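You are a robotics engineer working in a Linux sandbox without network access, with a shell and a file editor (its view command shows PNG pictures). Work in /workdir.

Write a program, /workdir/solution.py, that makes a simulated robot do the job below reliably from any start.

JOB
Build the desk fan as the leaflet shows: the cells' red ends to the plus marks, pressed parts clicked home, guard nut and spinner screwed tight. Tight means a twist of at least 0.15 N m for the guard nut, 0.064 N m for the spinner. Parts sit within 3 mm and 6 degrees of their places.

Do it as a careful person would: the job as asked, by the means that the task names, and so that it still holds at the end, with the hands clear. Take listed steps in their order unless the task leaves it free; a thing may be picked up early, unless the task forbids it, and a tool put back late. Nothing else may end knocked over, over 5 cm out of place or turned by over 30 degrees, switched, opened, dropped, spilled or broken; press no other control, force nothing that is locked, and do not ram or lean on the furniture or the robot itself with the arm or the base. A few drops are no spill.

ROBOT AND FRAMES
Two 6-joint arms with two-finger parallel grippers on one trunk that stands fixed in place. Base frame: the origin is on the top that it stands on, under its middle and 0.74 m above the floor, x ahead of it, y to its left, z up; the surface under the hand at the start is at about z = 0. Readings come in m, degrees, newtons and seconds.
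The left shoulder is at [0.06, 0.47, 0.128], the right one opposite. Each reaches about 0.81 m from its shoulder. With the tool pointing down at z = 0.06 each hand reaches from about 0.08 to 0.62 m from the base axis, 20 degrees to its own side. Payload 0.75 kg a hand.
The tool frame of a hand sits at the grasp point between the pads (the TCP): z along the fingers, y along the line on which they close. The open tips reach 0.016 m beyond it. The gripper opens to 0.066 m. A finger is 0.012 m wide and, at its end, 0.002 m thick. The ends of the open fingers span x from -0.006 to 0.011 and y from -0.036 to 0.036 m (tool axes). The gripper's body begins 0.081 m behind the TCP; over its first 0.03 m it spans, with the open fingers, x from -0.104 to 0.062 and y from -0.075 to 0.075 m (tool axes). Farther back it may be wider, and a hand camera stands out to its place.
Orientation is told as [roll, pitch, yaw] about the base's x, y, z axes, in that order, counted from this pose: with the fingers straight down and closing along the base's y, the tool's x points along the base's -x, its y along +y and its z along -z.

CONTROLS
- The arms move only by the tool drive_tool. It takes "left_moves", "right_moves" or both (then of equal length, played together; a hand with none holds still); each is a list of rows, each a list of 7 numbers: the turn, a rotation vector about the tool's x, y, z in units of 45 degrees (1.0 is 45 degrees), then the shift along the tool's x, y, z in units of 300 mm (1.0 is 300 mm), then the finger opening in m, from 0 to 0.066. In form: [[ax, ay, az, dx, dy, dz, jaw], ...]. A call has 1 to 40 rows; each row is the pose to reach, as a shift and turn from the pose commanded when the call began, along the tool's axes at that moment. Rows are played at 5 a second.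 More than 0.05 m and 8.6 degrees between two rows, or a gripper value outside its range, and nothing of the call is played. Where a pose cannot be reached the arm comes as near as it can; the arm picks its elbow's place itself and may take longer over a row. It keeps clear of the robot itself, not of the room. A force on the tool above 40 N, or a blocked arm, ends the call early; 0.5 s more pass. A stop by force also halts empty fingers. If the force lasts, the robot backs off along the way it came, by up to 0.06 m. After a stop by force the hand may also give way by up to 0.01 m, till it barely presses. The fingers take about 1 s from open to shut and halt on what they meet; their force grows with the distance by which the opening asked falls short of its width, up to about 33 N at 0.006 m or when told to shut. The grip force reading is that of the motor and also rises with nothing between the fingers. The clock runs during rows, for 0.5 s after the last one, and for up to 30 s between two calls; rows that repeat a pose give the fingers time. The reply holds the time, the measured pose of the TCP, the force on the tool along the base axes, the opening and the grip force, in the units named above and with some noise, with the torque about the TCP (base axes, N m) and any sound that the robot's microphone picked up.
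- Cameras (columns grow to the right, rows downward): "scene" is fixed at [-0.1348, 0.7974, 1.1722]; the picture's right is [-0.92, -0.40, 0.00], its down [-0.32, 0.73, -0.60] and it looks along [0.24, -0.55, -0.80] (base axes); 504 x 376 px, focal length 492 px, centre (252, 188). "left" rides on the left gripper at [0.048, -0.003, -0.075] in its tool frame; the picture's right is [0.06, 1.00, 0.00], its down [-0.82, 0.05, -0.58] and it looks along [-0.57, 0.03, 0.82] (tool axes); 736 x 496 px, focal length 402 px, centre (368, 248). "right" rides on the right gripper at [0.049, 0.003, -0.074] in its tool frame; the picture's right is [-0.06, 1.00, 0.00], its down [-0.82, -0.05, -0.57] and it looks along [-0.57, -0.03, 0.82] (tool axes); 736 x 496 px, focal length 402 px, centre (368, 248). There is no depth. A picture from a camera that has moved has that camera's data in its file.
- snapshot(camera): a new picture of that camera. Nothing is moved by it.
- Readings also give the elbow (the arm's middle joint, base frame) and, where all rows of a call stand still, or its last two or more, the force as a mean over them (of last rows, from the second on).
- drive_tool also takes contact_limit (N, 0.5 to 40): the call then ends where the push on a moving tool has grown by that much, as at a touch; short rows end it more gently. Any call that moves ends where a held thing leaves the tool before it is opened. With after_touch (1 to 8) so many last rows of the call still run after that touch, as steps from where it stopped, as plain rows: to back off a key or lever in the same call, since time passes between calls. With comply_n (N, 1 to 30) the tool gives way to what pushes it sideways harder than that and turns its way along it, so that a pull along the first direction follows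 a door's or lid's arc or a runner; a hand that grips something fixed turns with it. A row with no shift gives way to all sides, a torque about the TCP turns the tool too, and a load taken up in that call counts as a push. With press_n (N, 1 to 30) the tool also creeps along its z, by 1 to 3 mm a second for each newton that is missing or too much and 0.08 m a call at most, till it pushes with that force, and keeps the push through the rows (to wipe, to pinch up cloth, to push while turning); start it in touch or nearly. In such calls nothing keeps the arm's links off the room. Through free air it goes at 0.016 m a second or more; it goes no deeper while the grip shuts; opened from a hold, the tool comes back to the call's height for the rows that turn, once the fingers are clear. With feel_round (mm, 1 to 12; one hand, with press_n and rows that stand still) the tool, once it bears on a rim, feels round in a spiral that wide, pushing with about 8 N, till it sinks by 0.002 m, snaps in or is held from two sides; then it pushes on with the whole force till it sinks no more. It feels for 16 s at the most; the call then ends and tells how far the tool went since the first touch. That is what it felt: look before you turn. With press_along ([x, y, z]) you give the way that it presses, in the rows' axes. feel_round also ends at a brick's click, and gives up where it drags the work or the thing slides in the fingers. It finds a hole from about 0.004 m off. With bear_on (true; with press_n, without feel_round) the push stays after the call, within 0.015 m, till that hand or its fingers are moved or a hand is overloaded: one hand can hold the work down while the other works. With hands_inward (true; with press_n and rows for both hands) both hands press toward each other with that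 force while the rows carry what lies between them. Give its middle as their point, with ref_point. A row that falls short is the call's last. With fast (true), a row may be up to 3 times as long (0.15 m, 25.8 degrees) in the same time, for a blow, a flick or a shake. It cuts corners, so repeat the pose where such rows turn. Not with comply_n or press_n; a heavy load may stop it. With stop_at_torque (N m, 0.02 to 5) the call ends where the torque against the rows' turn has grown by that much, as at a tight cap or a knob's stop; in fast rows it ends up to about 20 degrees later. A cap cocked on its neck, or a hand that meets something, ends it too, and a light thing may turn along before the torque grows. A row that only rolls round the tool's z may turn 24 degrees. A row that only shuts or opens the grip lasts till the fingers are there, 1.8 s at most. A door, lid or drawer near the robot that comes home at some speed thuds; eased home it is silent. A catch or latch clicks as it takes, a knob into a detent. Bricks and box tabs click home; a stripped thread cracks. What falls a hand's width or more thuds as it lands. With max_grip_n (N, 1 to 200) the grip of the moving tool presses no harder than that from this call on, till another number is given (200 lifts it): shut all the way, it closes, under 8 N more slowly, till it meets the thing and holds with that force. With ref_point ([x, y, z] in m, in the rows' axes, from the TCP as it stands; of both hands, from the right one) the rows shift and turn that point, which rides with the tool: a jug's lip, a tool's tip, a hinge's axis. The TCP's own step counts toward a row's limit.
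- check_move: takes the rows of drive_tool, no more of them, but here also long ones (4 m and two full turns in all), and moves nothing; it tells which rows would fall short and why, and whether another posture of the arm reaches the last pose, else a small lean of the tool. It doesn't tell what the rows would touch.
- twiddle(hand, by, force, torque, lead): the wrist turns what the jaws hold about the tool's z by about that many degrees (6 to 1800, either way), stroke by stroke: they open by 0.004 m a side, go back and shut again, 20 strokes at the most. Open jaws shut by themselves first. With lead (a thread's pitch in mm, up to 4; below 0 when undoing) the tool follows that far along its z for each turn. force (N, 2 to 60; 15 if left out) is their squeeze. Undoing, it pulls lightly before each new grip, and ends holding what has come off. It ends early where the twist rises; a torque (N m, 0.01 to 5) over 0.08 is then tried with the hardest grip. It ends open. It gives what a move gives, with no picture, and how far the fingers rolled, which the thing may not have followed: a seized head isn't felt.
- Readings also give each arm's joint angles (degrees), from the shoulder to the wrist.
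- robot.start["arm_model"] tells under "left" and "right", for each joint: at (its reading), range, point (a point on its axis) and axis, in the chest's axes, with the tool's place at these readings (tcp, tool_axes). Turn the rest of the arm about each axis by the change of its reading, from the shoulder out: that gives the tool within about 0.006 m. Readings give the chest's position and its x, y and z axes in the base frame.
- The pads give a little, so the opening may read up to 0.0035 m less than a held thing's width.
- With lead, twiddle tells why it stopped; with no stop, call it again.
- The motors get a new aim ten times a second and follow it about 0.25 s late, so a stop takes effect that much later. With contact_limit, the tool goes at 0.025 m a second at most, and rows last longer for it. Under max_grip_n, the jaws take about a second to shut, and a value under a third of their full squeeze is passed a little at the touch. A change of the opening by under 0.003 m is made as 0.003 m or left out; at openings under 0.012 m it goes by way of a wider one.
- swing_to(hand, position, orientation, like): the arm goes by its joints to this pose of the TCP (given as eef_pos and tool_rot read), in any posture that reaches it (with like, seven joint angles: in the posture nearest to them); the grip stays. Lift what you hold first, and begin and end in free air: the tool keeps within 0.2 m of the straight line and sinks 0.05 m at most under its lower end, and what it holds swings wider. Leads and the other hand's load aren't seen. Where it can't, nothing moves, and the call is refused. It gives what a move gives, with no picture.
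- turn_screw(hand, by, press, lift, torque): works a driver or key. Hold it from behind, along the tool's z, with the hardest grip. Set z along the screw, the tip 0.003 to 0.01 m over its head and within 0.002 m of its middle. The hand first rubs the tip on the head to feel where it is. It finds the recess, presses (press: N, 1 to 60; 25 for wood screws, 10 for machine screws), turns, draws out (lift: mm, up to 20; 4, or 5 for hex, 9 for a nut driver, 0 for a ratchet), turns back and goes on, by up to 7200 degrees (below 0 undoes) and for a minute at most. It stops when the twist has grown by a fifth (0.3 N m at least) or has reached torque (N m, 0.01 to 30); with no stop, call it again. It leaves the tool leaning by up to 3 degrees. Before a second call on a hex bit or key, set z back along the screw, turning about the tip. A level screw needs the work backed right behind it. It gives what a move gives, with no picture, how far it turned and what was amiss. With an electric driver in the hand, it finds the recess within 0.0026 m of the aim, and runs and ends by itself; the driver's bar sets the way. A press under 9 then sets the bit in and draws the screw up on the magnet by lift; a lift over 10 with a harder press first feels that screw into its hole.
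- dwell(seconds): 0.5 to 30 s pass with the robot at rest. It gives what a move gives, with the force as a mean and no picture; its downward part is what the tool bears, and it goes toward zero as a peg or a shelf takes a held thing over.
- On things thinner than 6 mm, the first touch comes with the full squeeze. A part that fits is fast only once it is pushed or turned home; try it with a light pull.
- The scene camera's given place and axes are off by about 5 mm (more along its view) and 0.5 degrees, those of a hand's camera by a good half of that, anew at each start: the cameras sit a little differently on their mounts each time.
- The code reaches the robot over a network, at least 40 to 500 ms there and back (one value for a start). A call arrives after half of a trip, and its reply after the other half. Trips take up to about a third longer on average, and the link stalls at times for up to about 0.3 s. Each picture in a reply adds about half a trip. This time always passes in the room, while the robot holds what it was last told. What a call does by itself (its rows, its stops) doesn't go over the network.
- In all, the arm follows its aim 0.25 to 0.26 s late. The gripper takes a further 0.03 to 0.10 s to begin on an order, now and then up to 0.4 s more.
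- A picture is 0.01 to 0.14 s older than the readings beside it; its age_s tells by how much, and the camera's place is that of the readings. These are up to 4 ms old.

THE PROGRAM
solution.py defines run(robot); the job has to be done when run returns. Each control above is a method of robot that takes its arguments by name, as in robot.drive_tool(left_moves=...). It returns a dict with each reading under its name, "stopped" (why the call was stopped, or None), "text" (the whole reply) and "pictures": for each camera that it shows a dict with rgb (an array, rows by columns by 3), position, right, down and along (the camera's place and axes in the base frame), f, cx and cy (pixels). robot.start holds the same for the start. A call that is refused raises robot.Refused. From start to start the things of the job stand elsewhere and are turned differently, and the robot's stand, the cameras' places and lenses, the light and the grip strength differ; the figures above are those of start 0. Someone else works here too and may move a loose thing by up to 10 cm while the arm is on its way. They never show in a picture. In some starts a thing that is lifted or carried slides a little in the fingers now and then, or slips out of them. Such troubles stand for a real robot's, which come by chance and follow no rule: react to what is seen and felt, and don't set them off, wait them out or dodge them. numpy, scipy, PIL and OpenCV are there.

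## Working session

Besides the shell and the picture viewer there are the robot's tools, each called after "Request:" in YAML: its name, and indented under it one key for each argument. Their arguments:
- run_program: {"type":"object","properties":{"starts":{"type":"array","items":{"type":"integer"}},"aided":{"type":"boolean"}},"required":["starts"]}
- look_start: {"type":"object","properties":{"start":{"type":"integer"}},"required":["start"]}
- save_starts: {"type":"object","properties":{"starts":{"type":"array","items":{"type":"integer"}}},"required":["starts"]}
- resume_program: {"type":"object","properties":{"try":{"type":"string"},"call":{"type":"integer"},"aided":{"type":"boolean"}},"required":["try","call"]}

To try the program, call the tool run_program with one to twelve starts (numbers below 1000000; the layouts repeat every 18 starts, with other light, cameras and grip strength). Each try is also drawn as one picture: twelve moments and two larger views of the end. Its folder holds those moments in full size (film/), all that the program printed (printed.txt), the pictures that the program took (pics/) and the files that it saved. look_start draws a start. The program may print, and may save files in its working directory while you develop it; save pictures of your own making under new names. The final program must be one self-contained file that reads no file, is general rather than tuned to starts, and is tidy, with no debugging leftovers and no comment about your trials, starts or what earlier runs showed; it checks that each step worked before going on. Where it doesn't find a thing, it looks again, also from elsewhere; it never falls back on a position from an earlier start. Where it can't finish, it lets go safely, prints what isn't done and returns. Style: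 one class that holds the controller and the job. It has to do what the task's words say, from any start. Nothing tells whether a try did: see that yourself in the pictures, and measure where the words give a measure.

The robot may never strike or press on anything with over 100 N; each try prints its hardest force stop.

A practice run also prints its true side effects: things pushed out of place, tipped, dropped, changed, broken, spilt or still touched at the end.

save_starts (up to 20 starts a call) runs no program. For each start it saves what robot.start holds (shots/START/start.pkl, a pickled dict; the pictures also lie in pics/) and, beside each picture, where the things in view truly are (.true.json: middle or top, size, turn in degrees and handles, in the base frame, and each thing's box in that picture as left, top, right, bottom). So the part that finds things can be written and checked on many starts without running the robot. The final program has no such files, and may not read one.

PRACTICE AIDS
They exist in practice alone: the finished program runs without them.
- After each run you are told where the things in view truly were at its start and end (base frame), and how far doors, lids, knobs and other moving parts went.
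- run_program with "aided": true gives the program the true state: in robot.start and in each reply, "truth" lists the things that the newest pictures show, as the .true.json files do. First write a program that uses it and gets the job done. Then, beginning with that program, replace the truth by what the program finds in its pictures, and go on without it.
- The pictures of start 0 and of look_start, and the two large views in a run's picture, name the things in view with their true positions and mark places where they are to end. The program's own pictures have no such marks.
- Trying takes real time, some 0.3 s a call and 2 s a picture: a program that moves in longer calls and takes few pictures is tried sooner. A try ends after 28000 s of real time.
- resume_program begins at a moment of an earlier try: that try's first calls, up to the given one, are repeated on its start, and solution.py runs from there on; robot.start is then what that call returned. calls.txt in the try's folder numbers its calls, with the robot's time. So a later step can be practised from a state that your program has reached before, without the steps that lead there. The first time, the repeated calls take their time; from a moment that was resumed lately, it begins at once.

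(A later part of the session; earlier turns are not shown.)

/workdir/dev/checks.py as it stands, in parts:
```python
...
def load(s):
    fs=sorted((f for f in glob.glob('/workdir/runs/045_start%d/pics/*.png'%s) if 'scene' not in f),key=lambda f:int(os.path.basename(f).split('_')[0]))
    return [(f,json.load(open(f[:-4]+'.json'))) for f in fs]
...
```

Request:
run_program:
  starts: [444,445,446,447,448,449,18013,36016,54007,72008,90010,108002]
  aided: false

```text
start 444: the program ran to its end; ended at 1985 s after 1136 calls; force stops 0; side effects: none; picture: runs/046_start444/film.png
truly, at the start (base frame, m): weighted foot middle [0.391, 0.068, 0.017], turned -88.0 degrees; back guard middle [0.415, 0.255, 0.022], turned -90.0 degrees; three-blade propeller middle [0.513, 0.429, 0.01], turned 55.0 degrees; front guard middle [0.515, -0.271, 0.021], turned -166.0 degrees; long cell middle [0.28, 0.453, 0.009], turned -4.0 degrees; long cell middle [0.197, 0.116, 0.009], turned 134.0 degrees; battery lid middle [0.285, 0.337, 0.009], turned 92.0 degrees; yoke middle [0.197, -0.063, 0.029], turned 173.0 degrees; motor pod middle [0.217, 0.026, 0.044], turned 177.0 degrees; guard nut middle [0.316, -0.407, 0.006], turned 94.0 degrees; spinner middle [0.37, -0.261, 0.008], turned -124.0 degrees; rim clip middle [0.308, -0.168, 0.007], turned 156.0 degrees; centre cap middle [0.361, -0.155, 0.005], turned -56.0 degrees; yoke rest middle [0.275, -0.065, 0.006], turned -90.0 degrees; long cell rest middle [0.275, 0.205, 0.004], turned -90.0 degrees; desk fan leaflet middle [0.589, 0.07, 0.133], turned -90.0 degrees
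truly, at the end (base frame, m): weighted foot middle [0.227, 0.011, 0.018], turned 175.0 degrees; back guard middle [0.224, -0.02, 0.116], turned 175.0 degrees; three-blade propeller middle [0.221, -0.018, 0.12], turned 56.0 degrees; front guard middle [0.224, -0.02, 0.146], turned 175.0 degrees; battery lid middle [0.229, 0.041, 0.025], turned 175.0 degrees; speed knob middle [0.174, -0.038, 0.031], turned -87.0 degrees; yoke middle [0.224, -0.022, 0.051], turned 175.0 degrees; motor pod middle [0.224, -0.021, 0.093], turned 175.0 degrees; guard nut middle [0.224, -0.021, 0.102], turned -56.0 degrees; spinner middle [0.224, -0.02, 0.139], turned -100.0 degrees; rim clip middle [0.3, -0.027, 0.137], turned -83.0 degrees; centre cap middle [0.224, -0.02, 0.166], turned -23.0 degrees; scent pad middle [0.31, 0.58, 0.005], turned -90.0 degrees; scent cap middle [0.365, 0.615, 0.007], turned -90.0 degrees; speed wheel middle [0.31, 0.65, 0.006], turned -90.0 degrees; long cell rest middle [0.275, 0.205, 0.004], turned -90.0 degrees
Trouble with placing the foot: the foot is not where it was.
Trouble with fitting the nut: the nut does not go in.
Trouble with fitting the nut: the nut slipped out of the fingers.
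Trouble with fitting the nut: the fan had moved.
The fan is built.

start 445: the program ran to its end; ended at 2149 s after 1143 calls; force stops 0; side effects: none; picture: runs/046_start445/film.png
truly, at the start (base frame, m): weighted foot middle [0.403, 0.028, 0.017], turned -98.0 degrees; back guard middle [0.451, 0.209, 0.022], turned -87.0 degrees; three-blade propeller middle [0.513, 0.402, 0.01], turned 151.0 degrees; front guard middle [0.452, -0.17, 0.021], turned -89.0 degrees; long cell middle [0.197, -0.003, 0.009], turned -37.0 degrees; long cell middle [0.282, 0.426, 0.009], turned 131.0 degrees; battery lid middle [0.198, 0.292, 0.009], turned 109.0 degrees; speed knob middle [0.254, 0.17, 0.007], turned 73.0 degrees; yoke middle [0.244, -0.125, 0.029], turned 135.0 degrees; motor pod middle [0.13, -0.173, 0.044], turned 39.0 degrees; guard nut middle [0.568, -0.248, 0.006], turned -97.0 degrees; spinner middle [0.251, -0.212, 0.008], turned -19.0 degrees; rim clip middle [0.414, -0.477, 0.007], turned -136.0 degrees; centre cap middle [0.43, -0.312, 0.005], turned -152.0 degrees; long cell rest middle [0.325, 0.155, 0.004], turned -90.0 degrees; yoke rest middle [0.325, -0.115, 0.006], turned -90.0 degrees
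truly, at the end (base frame, m): weighted foot middle [0.238, 0.033, 0.017], turned 179.0 degrees; back guard middle [0.237, 0.0, 0.114], turned -180.0 degrees; three-blade propeller middle [0.237, -0.004, 0.119], turned 179.0 degrees; front guard middle [0.237, 0.0, 0.145], turned 0.0 degrees; battery lid middle [0.238, 0.063, 0.024], turned 179.0 degrees; speed knob middle [0.189, -0.02, 0.029], turned 52.0 degrees; yoke middle [0.237, 0.0, 0.05], turned -1.0 degrees; motor pod middle [0.237, 0.0, 0.092], turned -1.0 degrees; guard nut middle [0.237, 0.0, 0.101], turned -127.0 degrees; spinner middle [0.237, 0.0, 0.137], turned -17.0 degrees; rim clip middle [0.16, 0.0, 0.135], turned 50.0 degrees; rim clip middle [0.314, 0.0, 0.135], turned -139.0 degrees; centre cap middle [0.237, 0.0, 0.165], turned -91.0 degrees; scent pad middle [0.36, 0.53, 0.005], turned -90.0 degrees; speed wheel middle [0.36, 0.6, 0.006], turned -90.0 degrees; scent cap middle [0.415, 0.565, 0.007], turned -90.0 degrees
Trouble with fitting the cell: the cell does not go in.
Trouble with fitting the second cell: the cell does not go in.
Trouble with fitting the spinner: the spinner is not where it was.
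The fan is built.

start 446: the program ran to its end; ended at 1866 s after 994 calls; force stops 0; side effects: none; picture: runs/046_start446/film.png
truly, at the start (base frame, m): weighted foot middle [0.274, 0.082, 0.017], turned -83.0 degrees; back guard middle [0.315, 0.255, 0.022], turned -90.0 degrees; three-blade propeller middle [0.378, 0.482, 0.01], turned 99.0 degrees; front guard middle [0.315, -0.115, 0.021], turned -90.0 degrees; long cell middle [0.203, 0.215, 0.013], turned -77.0 degrees; long cell middle [0.196, -0.14, 0.009], turned 27.0 degrees; battery lid middle [0.248, 0.437, 0.009], turned 82.0 degrees; yoke middle [0.074, 0.134, 0.029], turned -171.0 degrees; motor pod middle [0.085, -0.119, 0.044], turned -54.0 degrees; guard nut middle [0.186, -0.22, 0.006], turned -116.0 degrees; spinner middle [0.167, 0.024, 0.008], turned 27.0 degrees; rim clip middle [0.209, -0.364, 0.007], turned 129.0 degrees; rim clip middle [0.414, -0.226, 0.007], turned -71.0 degrees; centre cap middle [0.303, -0.304, 0.005], turned 126.0 degrees; desk fan leaflet middle [0.49, 0.074, 0.133], turned -90.0 degrees; yoke rest middle [0.175, -0.065, 0.006], turned -90.0 degrees
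truly, at the end (base frame, m): weighted foot middle [0.223, 0.047, 0.017], turned 179.0 degrees; back guard middle [0.222, 0.014, 0.114], turned 180.0 degrees; three-blade propeller middle [0.219, 0.016, 0.119], turned 63.0 degrees; front guard middle [0.222, 0.014, 0.145], turned 180.0 degrees; battery lid middle [0.223, 0.077, 0.024], turned 179.0 degrees; speed knob middle [0.174, -0.007, 0.029], turned -122.0 degrees; yoke middle [0.223, 0.014, 0.05], turned -1.0 degrees; motor pod middle [0.223, 0.014, 0.092], turned 179.0 degrees; guard nut middle [0.223, 0.014, 0.101], turned -105.0 degrees; spinner middle [0.223, 0.014, 0.137], turned 11.0 degrees; rim clip middle [0.299, 0.013, 0.135], turned -117.0 degrees; rim clip middle [0.145, 0.014, 0.135], turned -112.0 degrees; centre cap middle [0.222, 0.014, 0.165], turned 175.0 degrees; scent cap middle [0.265, 0.615, 0.007], turned -90.0 degrees; back grille middle [0.345, 0.63, 0.015], turned -90.0 degrees; long cell rest middle [0.181, 0.24, 0.004], turned -123.0 degrees
Trouble with fitting the second cell: the cell is not where it was.
The fan is built.

start 447: the program ran to its end; ended at 1732 s after 1001 calls; force stops 0; side effects: none; picture: runs/046_start447/film.png
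truly, at the start (base frame, m): weighted foot middle [0.325, 0.013, 0.017], turned -174.0 degrees; back guard middle [0.356, 0.215, 0.022], turned -89.0 degrees; three-blade propeller middle [0.372, 0.402, 0.01], turned 57.0 degrees; front guard middle [0.365, -0.165, 0.021], turned -90.0 degrees; long cell middle [0.185, 0.025, 0.009], turned 145.0 degrees; long cell middle [0.082, 0.166, 0.009], turned 0.0 degrees; battery lid middle [0.223, 0.305, 0.009], turned 24.0 degrees; speed knob middle [0.08, 0.112, 0.007], turned 107.0 degrees; yoke middle [0.039, -0.1, 0.029], turned -7.0 degrees; motor pod middle [0.234, -0.199, 0.044], turned -9.0 degrees; guard nut middle [0.14, -0.244, 0.006], turned 82.0 degrees; rim clip middle [0.159, -0.378, 0.007], turned -150.0 degrees; rim clip middle [0.11, -0.161, 0.007], turned -15.0 degrees; centre cap middle [0.499, -0.257, 0.005], turned -116.0 degrees; long cell rest middle [0.225, 0.155, 0.004], turned -90.0 degrees; desk fan leaflet middle [0.539, 0.02, 0.133], turned -90.0 degrees
truly, at the end (base frame, m): weighted foot middle [0.237, 0.036, 0.017], turned 180.0 degrees; back guard middle [0.237, 0.003, 0.114], turned -180.0 degrees; three-blade propeller middle [0.233, 0.006, 0.119], turned 61.0 degrees; front guard middle [0.237, 0.003, 0.145], turned -180.0 degrees; battery lid middle [0.237, 0.066, 0.024], turned 0.0 degrees; speed knob middle [0.189, -0.018, 0.029], turned 107.0 degrees; yoke middle [0.237, 0.003, 0.05], turned 0.0 degrees; motor pod middle [0.237, 0.003, 0.092], turned 0.0 degrees; guard nut middle [0.237, 0.003, 0.101], turned 41.0 degrees; spinner middle [0.237, 0.003, 0.137], turned 120.0 degrees; rim clip middle [0.314, 0.004, 0.135], turned 169.0 degrees; rim clip middle [0.16, 0.003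, 0.135], turned -96.0 degrees; centre cap middle [0.237, 0.003, 0.165], turned -135.0 degrees; scent cap middle [0.315, 0.565, 0.007], turned -90.0 degrees; back grille middle [0.395, 0.58, 0.015], turned -90.0 degrees; short cell middle [0.27, 0.675, 0.013], turned -90.0 degrees
The fan is built.

start 448: the program ran to its end; ended at 2017 s after 1213 calls; force stops 0; side effects: none; picture: runs/046_start448/film.png
truly, at the start (base frame, m): weighted foot middle [0.444, 0.002, 0.017], turned -93.0 degrees; back guard middle [0.465, 0.205, 0.022], turned -90.0 degrees; three-blade propeller middle [0.509, 0.446, 0.01], turned -45.0 degrees; front guard middle [0.438, -0.193, 0.021], turned -95.0 degrees; long cell middle [0.198, 0.238, 0.009], turned -69.0 degrees; long cell middle [0.19, 0.138, 0.009], turned 165.0 degrees; battery lid middle [0.18, -0.006, 0.009], turned 5.0 degrees; speed knob middle [0.323, 0.005, 0.007], turned -126.0 degrees; yoke middle [0.169, -0.218, 0.029], turned -68.0 degrees; motor pod middle [0.238, -0.119, 0.044], turned -22.0 degrees; guard nut middle [0.292, -0.344, 0.006], turned 60.0 degrees; spinner middle [0.208, -0.305, 0.008], turned 3.0 degrees; rim clip middle [0.494, -0.351, 0.007], turned -137.0 degrees; rim clip middle [0.238, -0.213, 0.007], turned 107.0 degrees; centre cap middle [0.604, -0.264, 0.005], turned 13.0 degrees; yoke rest middle [0.325, -0.115, 0.006], turned -90.0 degrees
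truly, at the end (base frame, m): weighted foot middle [0.223, 0.028, 0.017], turned 180.0 degrees; back guard middle [0.223, -0.005, 0.114], turned 179.0 degrees; three-blade propeller middle [0.226, -0.003, 0.119], turned -60.0 degrees; front guard middle [0.223, -0.004, 0.145], turned -1.0 degrees; battery lid middle [0.223, 0.058, 0.024], turned 0.0 degrees; speed knob middle [0.175, -0.026, 0.029], turned -165.0 degrees; yoke middle [0.223, -0.005, 0.05], turned 180.0 degrees; motor pod middle [0.223, -0.005, 0.092], turned 0.0 degrees; guard nut middle [0.223, -0.005, 0.101], turned 95.0 degrees; spinner middle [0.223, -0.005, 0.137], turned 30.0 degrees; rim clip middle [0.3, -0.006, 0.135], turned -158.0 degrees; rim clip middle [0.146, -0.004, 0.135], turned 45.0 degrees; centre cap middle [0.223, -0.004, 0.165], turned 73.0 degrees; scent pad middle [0.36, 0.53, 0.005], turned -90.0 degrees; speed wheel middle [0.36, 0.6, 0.006], turned -90.0 degrees; scent cap middle [0.415, 0.565, 0.007], turned -90.0 degrees
Trouble with placing the foot: the foot is not on the site.
Trouble with fitting the cell: the cell does not go in.
The fan is built.

start 449: the program ran to its end; ended at 1849 s after 1100 calls; force stops 0; side effects: none; picture: runs/046_start449/film.png
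truly, at the start (base frame, m): weighted foot middle [0.365, 0.07, 0.017], turned -4.0 degrees; back guard middle [0.403, 0.256, 0.022], turned -87.0 degrees; three-blade propeller middle [0.579, 0.425, 0.01], turned -173.0 degrees; front guard middle [0.403, -0.118, 0.021], turned -84.0 degrees; long cell middle [0.225, 0.397, 0.009], turned 168.0 degrees; long cell middle [0.325, 0.455, 0.009], turned 173.0 degrees; battery lid middle [0.164, 0.065, 0.009], turned -140.0 degrees; speed knob middle [0.17, 0.288, 0.007], turned 14.0 degrees; yoke middle [0.182, 0.154, 0.029], turned 159.0 degrees; motor pod middle [0.126, -0.05, 0.044], turned -1.0 degrees; guard nut middle [0.563, -0.187, 0.006], turned -125.0 degrees; spinner middle [0.42, -0.298, 0.008], turned -72.0 degrees; rim clip middle [0.463, -0.273, 0.007], turned 68.0 degrees; rim clip middle [0.276, -0.141, 0.007], turned 153.0 degrees; centre cap middle [0.272, -0.203, 0.005], turned 99.0 degrees; long cell rest middle [0.275, 0.205, 0.004], turned -90.0 degrees
truly, at the end (base frame, m): weighted foot middle [0.241, 0.036, 0.017], turned 176.0 degrees; back guard middle [0.238, 0.003, 0.114], turned 176.0 degrees; three-blade propeller middle [0.235, 0.005, 0.119], turned 57.0 degrees; front guard middle [0.238, 0.003, 0.145], turned 176.0 degrees; battery lid middle [0.243, 0.066, 0.024], turned -4.0 degrees; speed knob middle [0.189, -0.015, 0.029], turned -10.0 degrees; yoke middle [0.239, 0.003, 0.05], turned 176.0 degrees; motor pod middle [0.239, 0.003, 0.092], turned -4.0 degrees; guard nut middle [0.239, 0.003, 0.101], turned -91.0 degrees; spinner middle [0.239, 0.003, 0.137], turned -28.0 degrees; rim clip middle [0.315, -0.002, 0.135], turned -135.0 degrees; rim clip middle [0.162,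 0.008, 0.135], turned 91.0 degrees; centre cap middle [0.238, 0.003, 0.165], turned 120.0 degrees; scent pad middle [0.31, 0.58, 0.005], turned -90.0 degrees; scent cap middle [0.365, 0.615, 0.007], turned -90.0 degrees; speed wheel middle [0.31, 0.65, 0.006], turned -90.0 degrees
Trouble with fitting the cell: the cell slipped out of the fingers.
Trouble with fitting the back guard: the back guard is not where it was.
The fan is built.

start 18013: the program ran to its end; ended at 1839 s after 1086 calls; force stops 1, the hardest at 40 N; side effects: none; picture: runs/046_start18013/film.png
truly, at the start (base frame, m): weighted foot middle [0.403, 0.028, 0.017], turned -98.0 degrees; back guard middle [0.451, 0.209, 0.022], turned -87.0 degrees; three-blade propeller middle [0.513, 0.402, 0.01], turned 150.0 degrees; front guard middle [0.452, -0.17, 0.021], turned -89.0 degrees; long cell middle [0.197, -0.003, 0.009], turned -37.0 degrees; battery lid middle [0.198, 0.292, 0.009], turned 109.0 degrees; speed knob middle [0.254, 0.17, 0.007], turned 73.0 degrees; yoke middle [0.244, -0.125, 0.029], turned 135.0 degrees; motor pod middle [0.13, -0.173, 0.044], turned 39.0 degrees; guard nut middle [0.568, -0.248, 0.006], turned -97.0 degrees; spinner middle [0.251, -0.212, 0.008], turned -19.0 degrees; rim clip middle [0.296, -0.459, 0.007], turned 50.0 degrees; rim clip middle [0.414, -0.477, 0.007], turned -136.0 degrees; centre cap middle [0.429, -0.312, 0.005], turned -152.0 degrees; long cell rest middle [0.325, 0.155, 0.004], turned -90.0 degrees; yoke rest middle [0.325, -0.115, 0.006], turned -90.0 degrees
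truly, at the end (base frame, m): weighted foot middle [0.237, 0.038, 0.017], turned 179.0 degrees; back guard middle [0.236, 0.005, 0.114], turned 179.0 degrees; three-blade propeller middle [0.236, 0.001, 0.119], turned 179.0 degrees; front guard middle [0.236, 0.005, 0.145], turned -1.0 degrees; battery lid middle [0.237, 0.068, 0.024], turned 179.0 degrees; speed knob middle [0.188, -0.015, 0.029], turned 32.0 degrees; yoke middle [0.236, 0.005, 0.05], turned -1.0 degrees; motor pod middle [0.236, 0.005, 0.092], turned -1.0 degrees; guard nut middle [0.236, 0.005, 0.101], turned -108.0 degrees; spinner middle [0.236, 0.005, 0.137], turned -14.0 degrees; rim clip middle [0.159, 0.007, 0.135], turned 48.0 degrees; rim clip middle [0.313, 0.003, 0.135], turned -140.0 degrees; centre cap middle [0.236, 0.005, 0.165], turned -95.0 degrees; scent cap middle [0.415, 0.565, 0.007], turned -90.0 degrees; back grille middle [0.495, 0.58, 0.015], turned -90.0 degrees; long cell rest middle [0.325, 0.155, 0.004], turned -90.0 degrees
Trouble with fitting the cell: the fan had moved.
Trouble with fitting the nut: the right hand does not get to its place.
Trouble with fitting the nut: the right hand does not get to its place.
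The fan is built.

start 36016: the program ran to its end; ended at 1906 s after 1106 calls; force stops 0; side effects: none; picture: runs/046_start36016/film.png
truly, at the start (base frame, m): weighted foot middle [0.444, 0.002, 0.017], turned -93.0 degrees; back guard middle [0.465, 0.205, 0.022], turned -90.0 degrees; three-blade propeller middle [0.509, 0.446, 0.01], turned -45.0 degrees; front guard middle [0.438, -0.193, 0.021], turned -95.0 degrees; long cell middle [0.197, 0.238, 0.009], turned -69.0 degrees; long cell middle [0.19, 0.138, 0.009], turned 165.0 degrees; battery lid middle [0.18, -0.006, 0.009], turned 5.0 degrees; speed knob middle [0.323, 0.005, 0.007], turned -126.0 degrees; yoke middle [0.169, -0.218, 0.029], turned -68.0 degrees; motor pod middle [0.238, -0.118, 0.044], turned -22.0 degrees; guard nut middle [0.292, -0.344, 0.006], turned 60.0 degrees; spinner middle [0.208, -0.305, 0.008], turned 3.0 degrees; rim clip middle [0.494, -0.35, 0.007], turned -137.0 degrees; rim clip middle [0.238, -0.213, 0.007], turned 107.0 degrees; centre cap middle [0.604, -0.264, 0.005], turned 13.0 degrees; long cell rest middle [0.325, 0.155, 0.004], turned -90.0 degrees
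truly, at the end (base frame, m): weighted foot middle [0.222, 0.026, 0.017], turned 179.0 degrees; back guard middle [0.221, -0.007, 0.114], turned 177.0 degrees; three-blade propeller middle [0.225, -0.006, 0.119], turned -60.0 degrees; front guard middle [0.221, -0.008, 0.145], turned 177.0 degrees; battery lid middle [0.222, 0.056, 0.024], turned -1.0 degrees; speed knob middle [0.173, -0.027, 0.029], turned -146.0 degrees; yoke middle [0.221, -0.007, 0.05], turned 179.0 degrees; motor pod middle [0.221, -0.007, 0.092], turned -1.0 degrees; guard nut middle [0.221, -0.007, 0.101], turned 93.0 degrees; spinner middle [0.221, -0.007, 0.137], turned 24.0 degrees; rim clip middle [0.298, -0.011, 0.135], turned -161.0 degrees; rim clip middle [0.144, -0.004, 0.135], turned 44.0 degrees; centre cap middle [0.221, -0.008, 0.165], turned 73.0 degrees; scent pad middle [0.36, 0.53, 0.005], turned -90.0 degrees; back grille middle [0.495, 0.58, 0.015], turned -90.0 degrees; long cell rest middle [0.325, 0.155, 0.004], turned -90.0 degrees
Trouble with fitting the cell: the cell does not go in.
The fan is built.

start 54007: the program ran to its end; ended at 1934 s after 1211 calls; force stops 0; side effects: none; picture: runs/046_start54007/film.png
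truly, at the start (base frame, m): weighted foot middle [0.338, 0.08, 0.017], turned 80.0 degrees; back guard middle [0.415, 0.255, 0.022], turned -90.0 degrees; three-blade propeller middle [0.345, 0.481, 0.01], turned 77.0 degrees; front guard middle [0.398, -0.117, 0.021], turned -98.0 degrees; long cell middle [0.255, 0.205, 0.013], turned -90.0 degrees; long cell middle [0.147, 0.071, 0.009], turned -97.0 degrees; battery lid middle [0.242, 0.289, 0.009], turned -171.0 degrees; speed knob middle [0.216, 0.12, 0.007], turned -179.0 degrees; yoke middle [0.287, -0.285, 0.029], turned 104.0 degrees; motor pod middle [0.203, -0.303, 0.044], turned -82.0 degrees; guard nut middle [0.359, -0.308, 0.006], turned 106.0 degrees; spinner middle [0.556, -0.281, 0.008], turned 78.0 degrees; rim clip middle [0.335, -0.248, 0.007], turned 42.0 degrees; centre cap middle [0.211, 0.013, 0.005], turned -84.0 degrees; long cell rest middle [0.275, 0.205, 0.004], turned -90.0 degrees; yoke rest middle [0.275, -0.065, 0.006], turned -90.0 degrees
truly, at the end (base frame, m): weighted foot middle [0.25, 0.036, 0.017], turned 179.0 degrees; back guard middle [0.25, 0.004, 0.114], turned 180.0 degrees; three-blade propeller middle [0.246, 0.006, 0.119], turned 58.0 degrees; front guard middle [0.25, 0.004, 0.145], turned 0.0 degrees; battery lid middle [0.25, 0.066, 0.024], turned 179.0 degrees; speed knob middle [0.201, -0.017, 0.029], turned 161.0 degrees; yoke middle [0.25, 0.003, 0.05], turned -1.0 degrees; motor pod middle [0.25, 0.003, 0.092], turned 179.0 degrees; guard nut middle [0.25, 0.003, 0.101], turned 110.0 degrees; spinner middle [0.25, 0.003, 0.137], turned 118.0 degrees; rim clip middle [0.327, 0.003, 0.135], turned -160.0 degrees; rim clip middle [0.173, 0.004,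 0.135], turned -178.0 degrees; centre cap middle [0.25, 0.004, 0.165], turned 156.0 degrees; scent pad middle [0.31, 0.58, 0.005], turned -90.0 degrees; scent cap middle [0.365, 0.615, 0.007], turned -90.0 degrees; speed wheel middle [0.31, 0.65, 0.006], turned -90.0 degrees
Trouble with placing the foot: the foot slipped out of the fingers.
Trouble with placing the foot: the foot slipped out of the fingers.
Trouble with fitting the second cell: the cell does not go in.
Trouble with fitting the second cell: the cell does not go in.
The fan is built.

start 72008: the program ran to its end; ended at 1941 s after 1110 calls; force stops 0; side effects: none; picture: runs/046_start72008/film.png
truly, at the start (base frame, m): weighted foot middle [0.373, 0.076, 0.017], turned -4.0 degrees; back guard middle [0.415, 0.255, 0.022], turned -90.0 degrees; three-blade propeller middle [0.373, 0.47, 0.01], turned -154.0 degrees; front guard middle [0.397, -0.116, 0.021], turned 94.0 degrees; long cell middle [0.239, -0.007, 0.009], turned -170.0 degrees; long cell middle [0.096, 0.349, 0.009], turned 115.0 degrees; battery lid middle [0.219, 0.306, 0.009], turned -38.0 degrees; speed knob middle [0.253, 0.404, 0.007], turned -64.0 degrees; yoke middle [0.097, -0.217, 0.029], turned -6.0 degrees; motor pod middle [0.499, -0.337, 0.044], turned -109.0 degrees; guard nut middle [0.17, -0.169, 0.006], turned 176.0 degrees; spinner middle [0.429, -0.243, 0.008], turned -82.0 degrees; rim clip middle [0.342, -0.38, 0.007], turned -129.0 degrees; rim clip middle [0.359, -0.238, 0.007], turned 120.0 degrees; centre cap middle [0.104, 0.011, 0.005], turned 165.0 degrees; yoke rest middle [0.275, -0.065, 0.006], turned -90.0 degrees
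truly, at the end (base frame, m): weighted foot middle [0.251, 0.033, 0.017], turned 179.0 degrees; back guard middle [0.25, 0.0, 0.114], turned 179.0 degrees; three-blade propeller middle [0.25, -0.004, 0.119], turned 179.0 degrees; front guard middle [0.249, 0.0, 0.145], turned -1.0 degrees; battery lid middle [0.251, 0.063, 0.024], turned -1.0 degrees; speed knob middle [0.202, -0.02, 0.029], turned -122.0 degrees; yoke middle [0.25, 0.0, 0.05], turned -1.0 degrees; motor pod middle [0.25, 0.0, 0.092], turned 179.0 degrees; guard nut middle [0.25, 0.0, 0.101], turned 166.0 degrees; spinner middle [0.25, 0.0, 0.137], turned -76.0 degrees; rim clip middle [0.173, 0.002, 0.135], turned -101.0 degrees; centre cap middle [0.249, 0.0, 0.165], turned -177.0 degrees; scent cap middle [0.365, 0.615, 0.007], turned -90.0 degrees; long cell rest middle [0.275, 0.205, 0.004], turned -90.0 degrees; back grille middle [0.445, 0.63, 0.015], turned -90.0 degrees; handle cover middle [0.43, 0.725, 0.01], turned -93.0 degrees
Trouble with fitting the cell: the right hand does not get to its place.
The fan is built.

start 90010: the program ran to its end; ended at 1921 s after 1125 calls; force stops 0; side effects: none; picture: runs/046_start90010/film.png
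truly, at the start (base frame, m): weighted foot middle [0.435, 0.082, 0.017], turned -80.0 degrees; back guard middle [0.465, 0.255, 0.022], turned -90.0 degrees; three-blade propeller middle [0.522, 0.424, 0.01], turned 101.0 degrees; front guard middle [0.456, -0.109, 0.021], turned 91.0 degrees; long cell middle [0.352, 0.294, 0.009], turned -32.0 degrees; long cell middle [0.282, 0.013, 0.009], turned -90.0 degrees; battery lid middle [0.257, 0.436, 0.009], turned 24.0 degrees; speed knob middle [0.383, 0.423, 0.007], turned -23.0 degrees; motor pod middle [0.627, -0.21, 0.044], turned 14.0 degrees; guard nut middle [0.234, -0.046, 0.006], turned -103.0 degrees; spinner middle [0.47, -0.302, 0.008], turned -158.0 degrees; rim clip middle [0.379, -0.417, 0.007], turned 3.0 degrees; rim clip middle [0.291, -0.282, 0.007], turned -53.0 degrees; centre cap middle [0.265, -0.143, 0.005], turned 121.0 degrees; yoke rest middle [0.325, -0.065, 0.006], turned -90.0 degrees; long cell rest middle [0.325, 0.205, 0.004], turned -90.0 degrees
truly, at the end (base frame, m): weighted foot middle [0.244, 0.031, 0.017], turned 178.0 degrees; back guard middle [0.243, -0.001, 0.114], turned 177.0 degrees; three-blade propeller middle [0.246, 0.0, 0.119], turned -62.0 degrees; front guard middle [0.243, -0.002, 0.145], turned -3.0 degrees; battery lid middle [0.245, 0.061, 0.024], turned -3.0 degrees; speed knob middle [0.194, -0.021, 0.029], turned -104.0 degrees; yoke middle [0.242, -0.002, 0.05], turned -2.0 degrees; motor pod middle [0.242, -0.002, 0.092], turned -2.0 degrees; guard nut middle [0.242, -0.002, 0.101], turned 164.0 degrees; spinner middle [0.242, -0.002, 0.137], turned -112.0 degrees; rim clip middle [0.319, -0.005, 0.135], turned 0.0 degrees; centre cap middle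 [0.243, -0.002, 0.165], turned 153.0 degrees; scent pad middle [0.36, 0.58, 0.005], turned -90.0 degrees; scent cap middle [0.415, 0.615, 0.007], turned -90.0 degrees; speed wheel middle [0.36, 0.65, 0.006], turned -90.0 degrees; long cell rest middle [0.325, 0.205, 0.004], turned -90.0 degrees
Trouble with placing the foot: the cell is not where it was.
Trouble with placing the foot: the cell slipped out of the fingers.
Trouble with placing the foot: the cell had to be pushed clear.
Trouble with fitting the pod: the right hand does not get to its place.
The fan is built.

start 108002: the program ran to its end; ended at 2185 s after 1176 calls; force stops 0; side effects: none; picture: runs/046_start108002/film.png
truly, at the start (base frame, m): weighted foot middle [0.243, 0.025, 0.017], turned 66.0 degrees; back guard middle [0.415, 0.205, 0.022], turned -90.0 degrees; three-blade propeller middle [0.542, 0.433, 0.01], turned 103.0 degrees; front guard middle [0.398, -0.169, 0.021], turned -87.0 degrees; long cell middle [0.21, 0.385, 0.009], turned 10.0 degrees; long cell middle [0.341, 0.364, 0.009], turned 178.0 degrees; battery lid middle [0.125, 0.17, 0.009], turned 4.0 degrees; speed knob middle [0.445, 0.352, 0.007], turned -139.0 degrees; yoke middle [0.426, 0.071, 0.029], turned 157.0 degrees; motor pod middle [0.338, -0.326, 0.044], turned 0.0 degrees; guard nut middle [0.392, -0.402, 0.006], turned 171.0 degrees; spinner middle [0.529, -0.3, 0.008], turned 127.0 degrees; rim clip middle [0.269, -0.21, 0.007], turned -166.0 degrees; rim clip middle [0.2, -0.215, 0.007], turned -107.0 degrees; centre cap middle [0.523, -0.403, 0.005], turned 89.0 degrees; yoke rest middle [0.275, -0.115, 0.006], turned -90.0 degrees
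truly, at the end (base frame, m): weighted foot middle [0.24, 0.037, 0.017], turned 179.0 degrees; back guard middle [0.239, 0.004, 0.114], turned 179.0 degrees; three-blade propeller middle [0.243, 0.006, 0.119], turned -60.0 degrees; front guard middle [0.24, 0.004, 0.145], turned 179.0 degrees; battery lid middle [0.24, 0.067, 0.024], turned -1.0 degrees; speed knob middle [0.191, -0.016, 0.029], turned 161.0 degrees; yoke middle [0.24, 0.004, 0.05], turned 179.0 degrees; motor pod middle [0.24, 0.004, 0.092], turned -1.0 degrees; guard nut middle [0.24, 0.004, 0.101], turned -153.0 degrees; spinner middle [0.24, 0.004, 0.137], turned 113.0 degrees; rim clip middle [0.316, 0.003, 0.135], turned 134.0 degrees; rim clip middle [0.162, 0.005, 0.135], turned -164.0 degrees; centre cap middle [0.24, 0.004, 0.165], turned 169.0 degrees; scent pad middle [0.31, 0.53, 0.005], turned -90.0 degrees; scent cap middle [0.365, 0.565, 0.007], turned -90.0 degrees; speed wheel middle [0.31, 0.6, 0.006], turned -90.0 degrees
Trouble with fitting the cell: the cell does not go in.
Trouble with fitting the second cell: the cell does not go in.
Trouble with fitting the second cell: the cell does not go in.
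The fan is built.
```

```bash
cd /workdir; python - <<'E'
import glob,os,json,numpy as np
for s in (444,):
    fs=sorted((f for f in glob.glob('/workdir/runs/046_start%d/pics/*.png'%s) if 'scene' not in f),key=lambda f:int(os.path.basename(f).split('_')[0]))
    for i,f in enumerate(fs[70:135],70):
        j=json.load(open(f[:-4]+'.json')); print(os.path.basename(f)[:-4],np.round(np.array(j['position'])*1000).astype(int),end=' | ')
E
echo; grep -v "drive_tool$\|snapshot$" runs/046_start18013/calls.txt | cut -c1-100 | head -60 | xargs -d'\n' -n 6
```

```text
346_right [169 -61 183] | 348_right [192  12 166] | 353_right [193  12 152] | 379_left [ 77 145 184] | 381_left [ 76 144 146] | 388_left [ 76 145 160] | 390_left [174  81 232] | 393_left [201  11 212] | 396_left [201  12 198] | 424_left [351 305 170] | 426_left [350 304 134] | 434_left [349 305 147] | 436_left [288  78 240] | 440_left [288  80 228] | 460_left [286  82 245] | 464_right [ 271 -418  153] | 466_right [ 271 -419  108] | 476_right [ 271 -419  127] | 478_right [260 -85 246] | 480_right [212 -27 224] | 484_right [212 -28 212] | 502_right [ 278 -411  118] | 510_right [ 269 -416  138] | 512_right [ 275 -412  152] | 514_right [ 277 -411  108] | 522_right [ 276 -412  127] | 529_right [ 228 -144  293] | 531_right [213 -83 312] | 533_right [237 -60 322] | 535_right [ 290 -134  308] | 538_right [309 -72 172] | 540_right [308 -74 125] | 547_right [308 -75 145] | 549_right [328 -83 125] | 558_right [329 -85 146] | 560_right [ 349 -121  155] | 562_right [ 350 -121  110] | 573_right [ 351 -120  129] | 575_right [260 -83 248] | 578_left [186 157 248] | 583_right [315 -76 121] | 591_right [313 -78 142] | 593_right [311 -76 154] | 595_right [311 -76 110] | 604_right [310 -76 128] | 606_right [260 -98 248] | 608_right [208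 -44 227] | 611_right [209 -44 218] | 633_right [208 -45 246] | 635_right [271  22 222] | 658_right [271  21 201] | 676_right [268  18 198] | 689_right [267  19 198] | 704_right [265  17 198] | 715_right [264  17 198] | 727_right [263  15 196] | 742_right [261  17 194] | 755_right [262  17 194] | 773_right [271   1 232] | 776_left [473 438 164] | 778_left [472 440 120] | 785_left [473 440 141] | 787_left [177  76 295] | 789_left [190   3 272] | 793_left [190   1 256] | 
1 0.9 s swing_to 3 4.1 s swing_to 232 424.4 s check_move 271 479.2 s check_move 485 770.0 s swing_to 658 1126.8 s swing_to
880 1530.4 s swing_to 931 1600.7 s check_move
```

View /workdir/runs/046_start444/film.png

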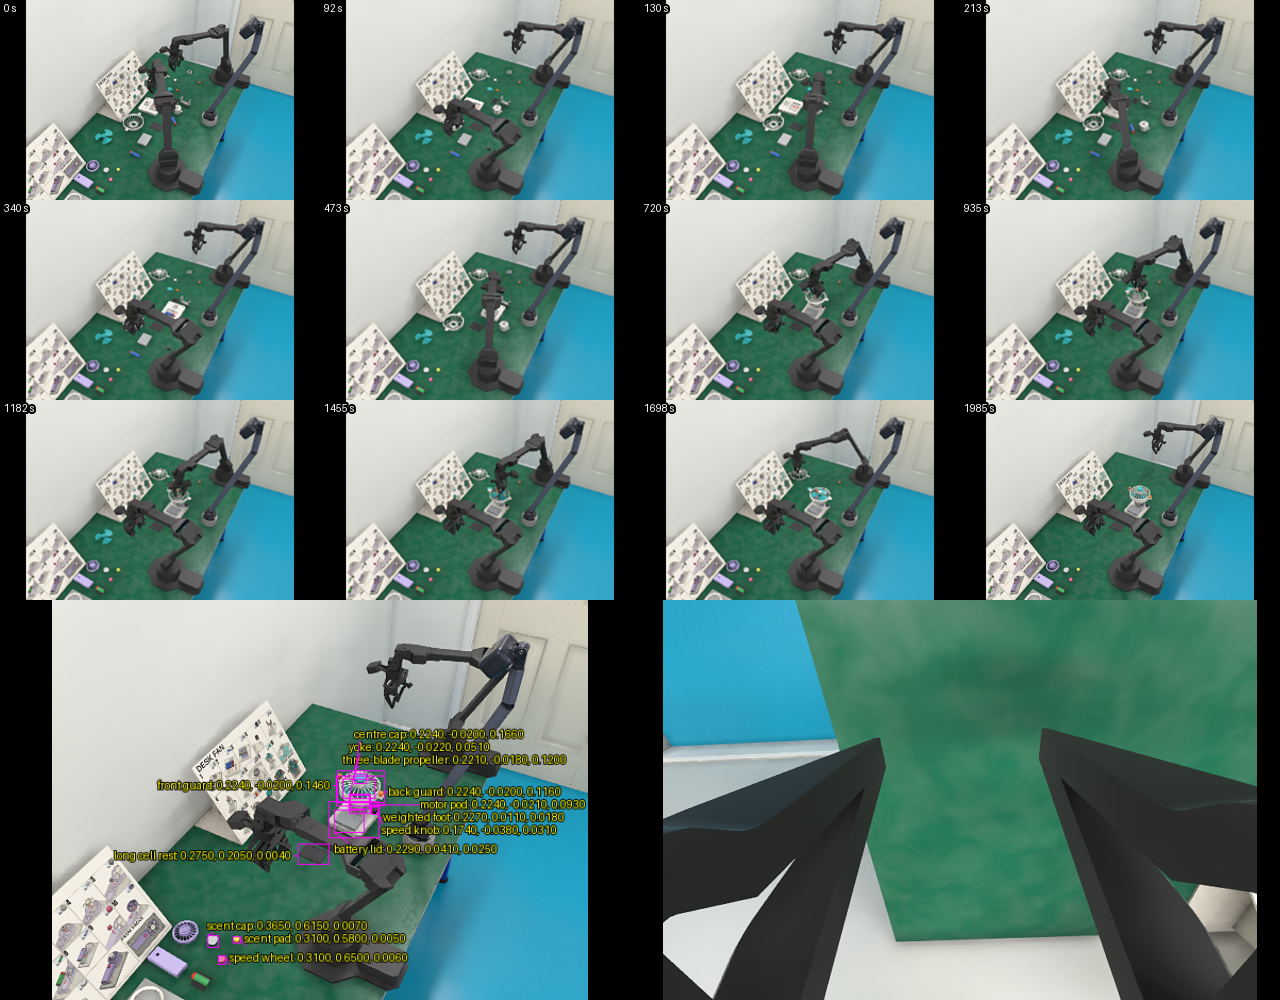

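```bash
cd /workdir; python - <<'E'
import glob,os,json,numpy as np,cv2
d='/workdir/runs/046_start444/pics/'
fs=sorted((f for f in glob.glob(d+'*.png') if 'scene' not in f),key=lambda f:int(os.path.basename(f).split('_')[0]))
lev=[f for f in fs if (j:=json.load(open(f[:-4]+'.json')))['position'][2]<0.2 and abs(j['along'][2])<0.2]
sel=[glob.glob(d+'%d_*.png'%n)[0] for n in (460,478,484,529,531,533,535,538,540,549,560,575,578,583,606)]+[lev[0],lev[1],lev[2],lev[3],fs[-3]]
ims=[]
for f in sel:
    im=cv2.resize(cv2.imread(f),None,fx=0.6,fy=0.6,interpolation=cv2.INTER_AREA); cv2.putText(im,os.path.basename(f)[:-4],(4,14),0,0.5,(0,255,255),1); ims.append(im)
cv2.imwrite('/workdir/dev/m1.png',np.vstack([np.hstack(ims[i:i+4]) for i in range(0,len(ims),4)]))
E
```

```text
(no output)
```

View /workdir/dev/m1.png

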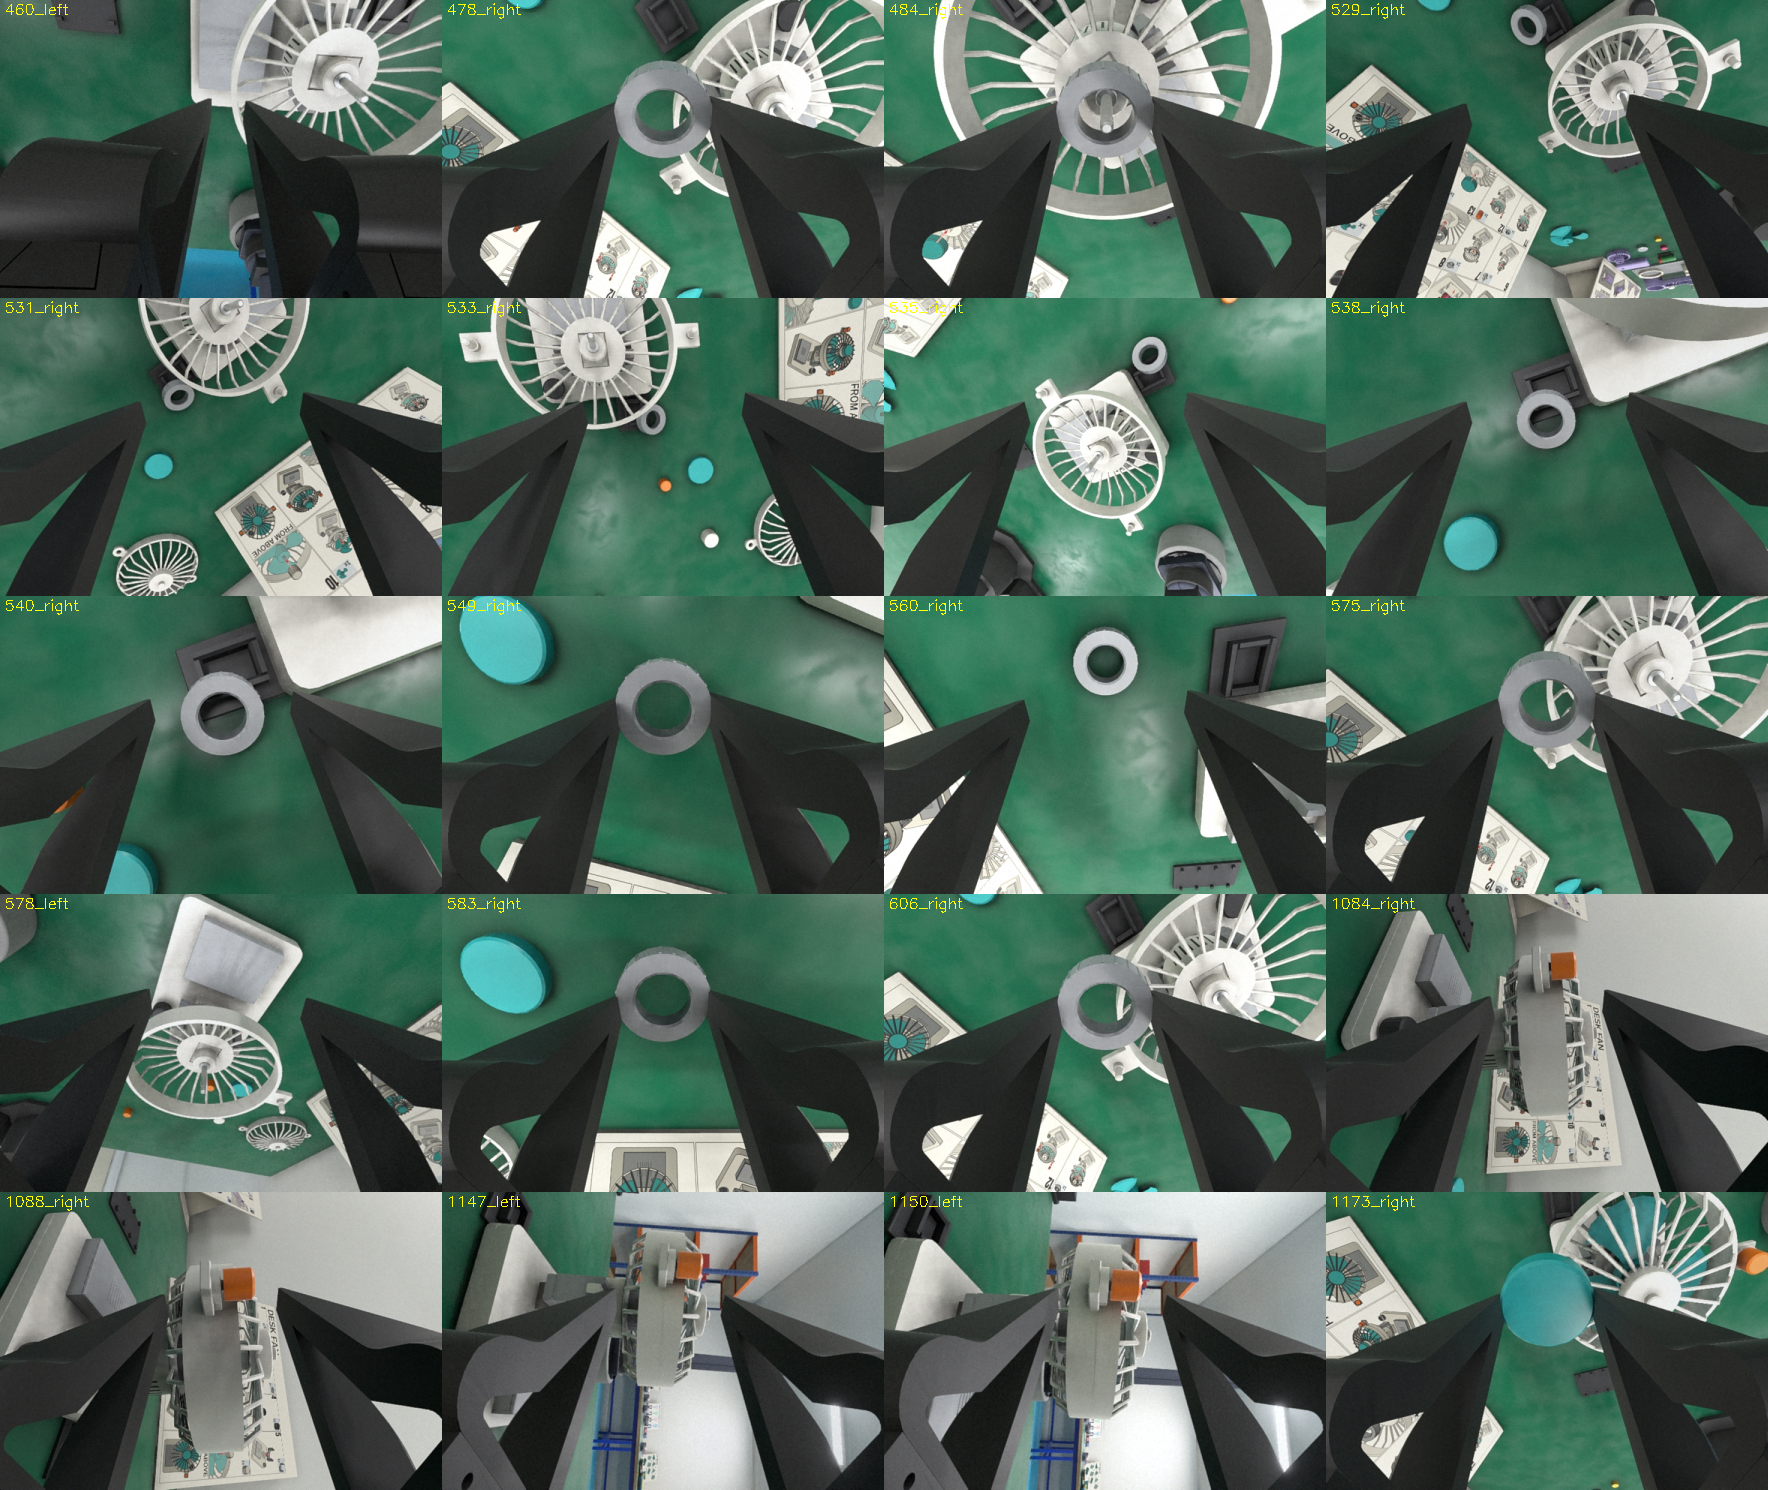

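```bash
cd /workdir; awk '$1>=455 && $1<=505 {printf "%s:%s%s ", $1,$2,($4=="drive_tool"?"":"("$4")")}' runs/046_start444/calls.txt; echo; echo; for n in 485 658 880; do awk -v n=$n '$1>=n-14 && $1<=n+10 {printf "%s:%s%s ", $1,$2,($4=="drive_tool"?"":"("$4")")}' runs/046_start18013/calls.txt; echo; done; python - <<'E'
import glob,os,json,numpy as np,cv2
def load(s):
    return sorted((f for f in glob.glob('/workdir/runs/046_start%d/pics/*.png'%s) if 'scene' not in f),key=lambda f:int(os.path.basename(f).split('_')[0]))
def num(f): return int(os.path.basename(f).split('_')[0])
for s,lo,hi in ((18013,440,720),(446,60,260)):
    print(s, ' | '.join('%s %s'%(os.path.basename(f)[:-4],np.round(np.array(json.load(open(f[:-4]+'.json'))['position'])*1000).astype(int)) for f in load(s) if lo<=num(f)<=hi))
    calls=[l.split() for l in open('/workdir/runs/046_start%d/calls.txt'%s)]; snaps=[int(c[0]) for c in calls if c[-1]=='snapshot']; fs=[f for f in load(s) if num(f)>0]
    print('pic->call',[(num(f),c) for f,c in zip(fs,snaps) if lo<=num(f)<=hi][::4])
E
```

```text
455:730.9 456:732.5 457:737.2 458:737.3(snapshot) 459:738.9 460:740.2 461:741.4 462:742.6 463:744.3 464:746.0 465:748.0 466:748.1(snapshot) 467:749.7 468:749.9(snapshot) 469:752.2 470:752.3(snapshot) 471:753.7 472:754.9 473:756.2 474:757.6 475:758.6 476:760.1 477:760.2(snapshot) 478:764.7 479:765.6(swing_to) 480:767.2 481:768.4 482:769.9 483:772.2 484:772.3(snapshot) 485:776.3 486:776.4(snapshot) 487:780.0 488:780.1(snapshot) 489:788.4 490:788.5(snapshot) 491:799.7 492:799.9(snapshot) 493:802.1 494:802.3(snapshot) 495:803.7 496:804.9 497:806.2 498:807.6 499:808.6 500:810.1 501:810.2(snapshot) 502:815.7 503:815.8(snapshot) 504:817.4 505:818.7 

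471:754.3 472:755.5 473:756.8 474:758.9 475:759.0(snapshot) 476:760.5 477:760.6(snapshot) 478:761.9 479:763.1 480:764.3 481:765.7 482:766.9 483:768.0 484:769.2 485:770.0(swing_to) 486:771.2 487:772.4 488:773.5 489:774.8 490:776.0 491:777.2 492:778.4 493:779.5 494:780.7 495:781.9 
644:1086.0 645:1087.6 646:1100.8 647:1102.3 648:1103.5 649:1104.7 650:1108.3 651:1108.3(snapshot) 652:1109.8 653:1111.0 654:1112.2 655:1113.7 656:1115.3 657:1126.0 658:1126.8(swing_to) 659:1128.3 660:1129.7 661:1131.1 662:1132.5 663:1133.8 664:1135.2 665:1136.8 666:1137.9 667:1139.1 668:1141.1 
866:1510.4 867:1514.0 868:1514.1(snapshot) 869:1515.7 870:1516.8 871:1518.1 872:1519.3 873:1520.5 874:1521.6 875:1522.8 876:1524.0 877:1525.5 878:1527.1 879:1529.6 880:1530.4(swing_to) 881:1532.0 882:1533.4 883:1534.7 884:1536.1 885:1537.5 886:1539.0 887:1540.2 888:1541.4 889:1543.4 890:1543.4(snapshot) 
18013 441_right [197   8 202] | 460_left [382 250 173] | 462_left [383 251 137] | 472_left [380 252 149] | 474_left [287  77 244] | 478_left [285  81 229] | 494_left [285  82 250] | 497_right [ 529 -234  165] | 499_right [ 532 -234  131] | 520_right [ 532 -237  147] | 522_right [ 531 -236  116] | 543_right [ 558 -307  139] | 545_right [ 554 -299  105] | 559_right [ 548 -301  127] | 561_right [225 -38 227] | 565_right [227 -39 218] | 579_right [224 -44 246] | 582_right [280  28 221] | 604_right [278  25 197] | 620_right [278  23 194] | 633_right [278  26 198] | 645_right [279  24 194] | 662_right [278  24 194] | 673_right [279  21 192] | 691_right [279  22 192] | 703_right [280  20 190]
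pic->call [(441, 399), (474, 431), (499, 455), (545, 500), (579, 533), (633, 584), (691, 640)]
446 064_right [ 126 -227  141] | 068_left [304 129 176] | 071_left [303 128 134] | 084_left [304 128 147] | 086_left [269  14 142] | 100_left [269  14 162] | 102_left [186 144 158] | 105_left [159  88 170] | 107_left [177  58 181] | 110_left [244 122 174] | 114_right [193 -56 157] | 116_right [165   0 167] | 118_right [181  31 178] | 121_right [251 -32 174] | 124_left [202 256 164] | 127_left [198 259 123] | 135_left [200 260 140] | 138_left [297 159 166] | 140_left [270  88 144] | 145_left [271  87 130] | 178_right [ 163 -159  155] | 181_right [ 162 -161  114] | 185_right [ 134 -295  259] | 187_right [ 100 -199  278] | 189_right [ 134 -158  297] | 192_right [ 228 -268  283] | 194_right [ 176 -150  154] | 196_right [ 175 -153  113] | 208_right [ 176 -153  129] | 210_right [295  -9 165] | 213_right [271  61 145] | 219_right [272  62 131] | 247_left [262 482 166] | 249_left [259 480 123] | 256_left [259 481 142] | 259_left [160 151 167]
pic->call [(64, 51), (86, 69), (107, 87), (118, 96), (135, 111), (178, 150), (189, 160), (208, 177), (247, 213)]
```

```bash
cd /workdir; python - <<'E'
import glob,os,json,numpy as np,cv2
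sel=[glob.glob('/workdir/runs/046_start18013/pics/%03d_[lr]*.png'%n)[0] for n in (497,499,520,522,543,545,559,561)]
fs=sorted((f for f in glob.glob('/workdir/runs/046_start446/pics/*.png') if 'scene' not in f),key=lambda f:int(os.path.basename(f).split('_')[0]))
def px(j,p):
    d=np.array(p)-j['position']; z=d@j['along']; return j['cx']+j['f']*(d@j['right'])/z, j['cy']+j['f']*(d@j['down'])/z, z
c=[]
for f in fs[:60]:
    u,v,z=px(json.load(open(f[:-4]+'.json')),(0.19,0.23,0.004))
    if 0<z<0.45 and 30<u<706 and 10<v<260: c.append(f)
print([os.path.basename(f) for f in c]); sel+=c[:8]
ims=[]
for f in sel:
    im=cv2.resize(cv2.imread(f),None,fx=0.6,fy=0.6,interpolation=cv2.INTER_AREA); cv2.putText(im,f.split('start')[1].split('/')[0]+' '+os.path.basename(f)[:-4],(4,14),0,0.5,(0,255,255),1); ims.append(im)
while len(ims)%4: ims.append(0*ims[0])
cv2.imwrite('/workdir/dev/m1.png',np.vstack([np.hstack(ims[i:i+4]) for i in range(0,len(ims),4)]))
E
```

```text
['006_left.png', '124_left.png', '127_left.png', '135_left.png', '138_left.png', '140_left.png', '259_left.png', '281_left.png']
```

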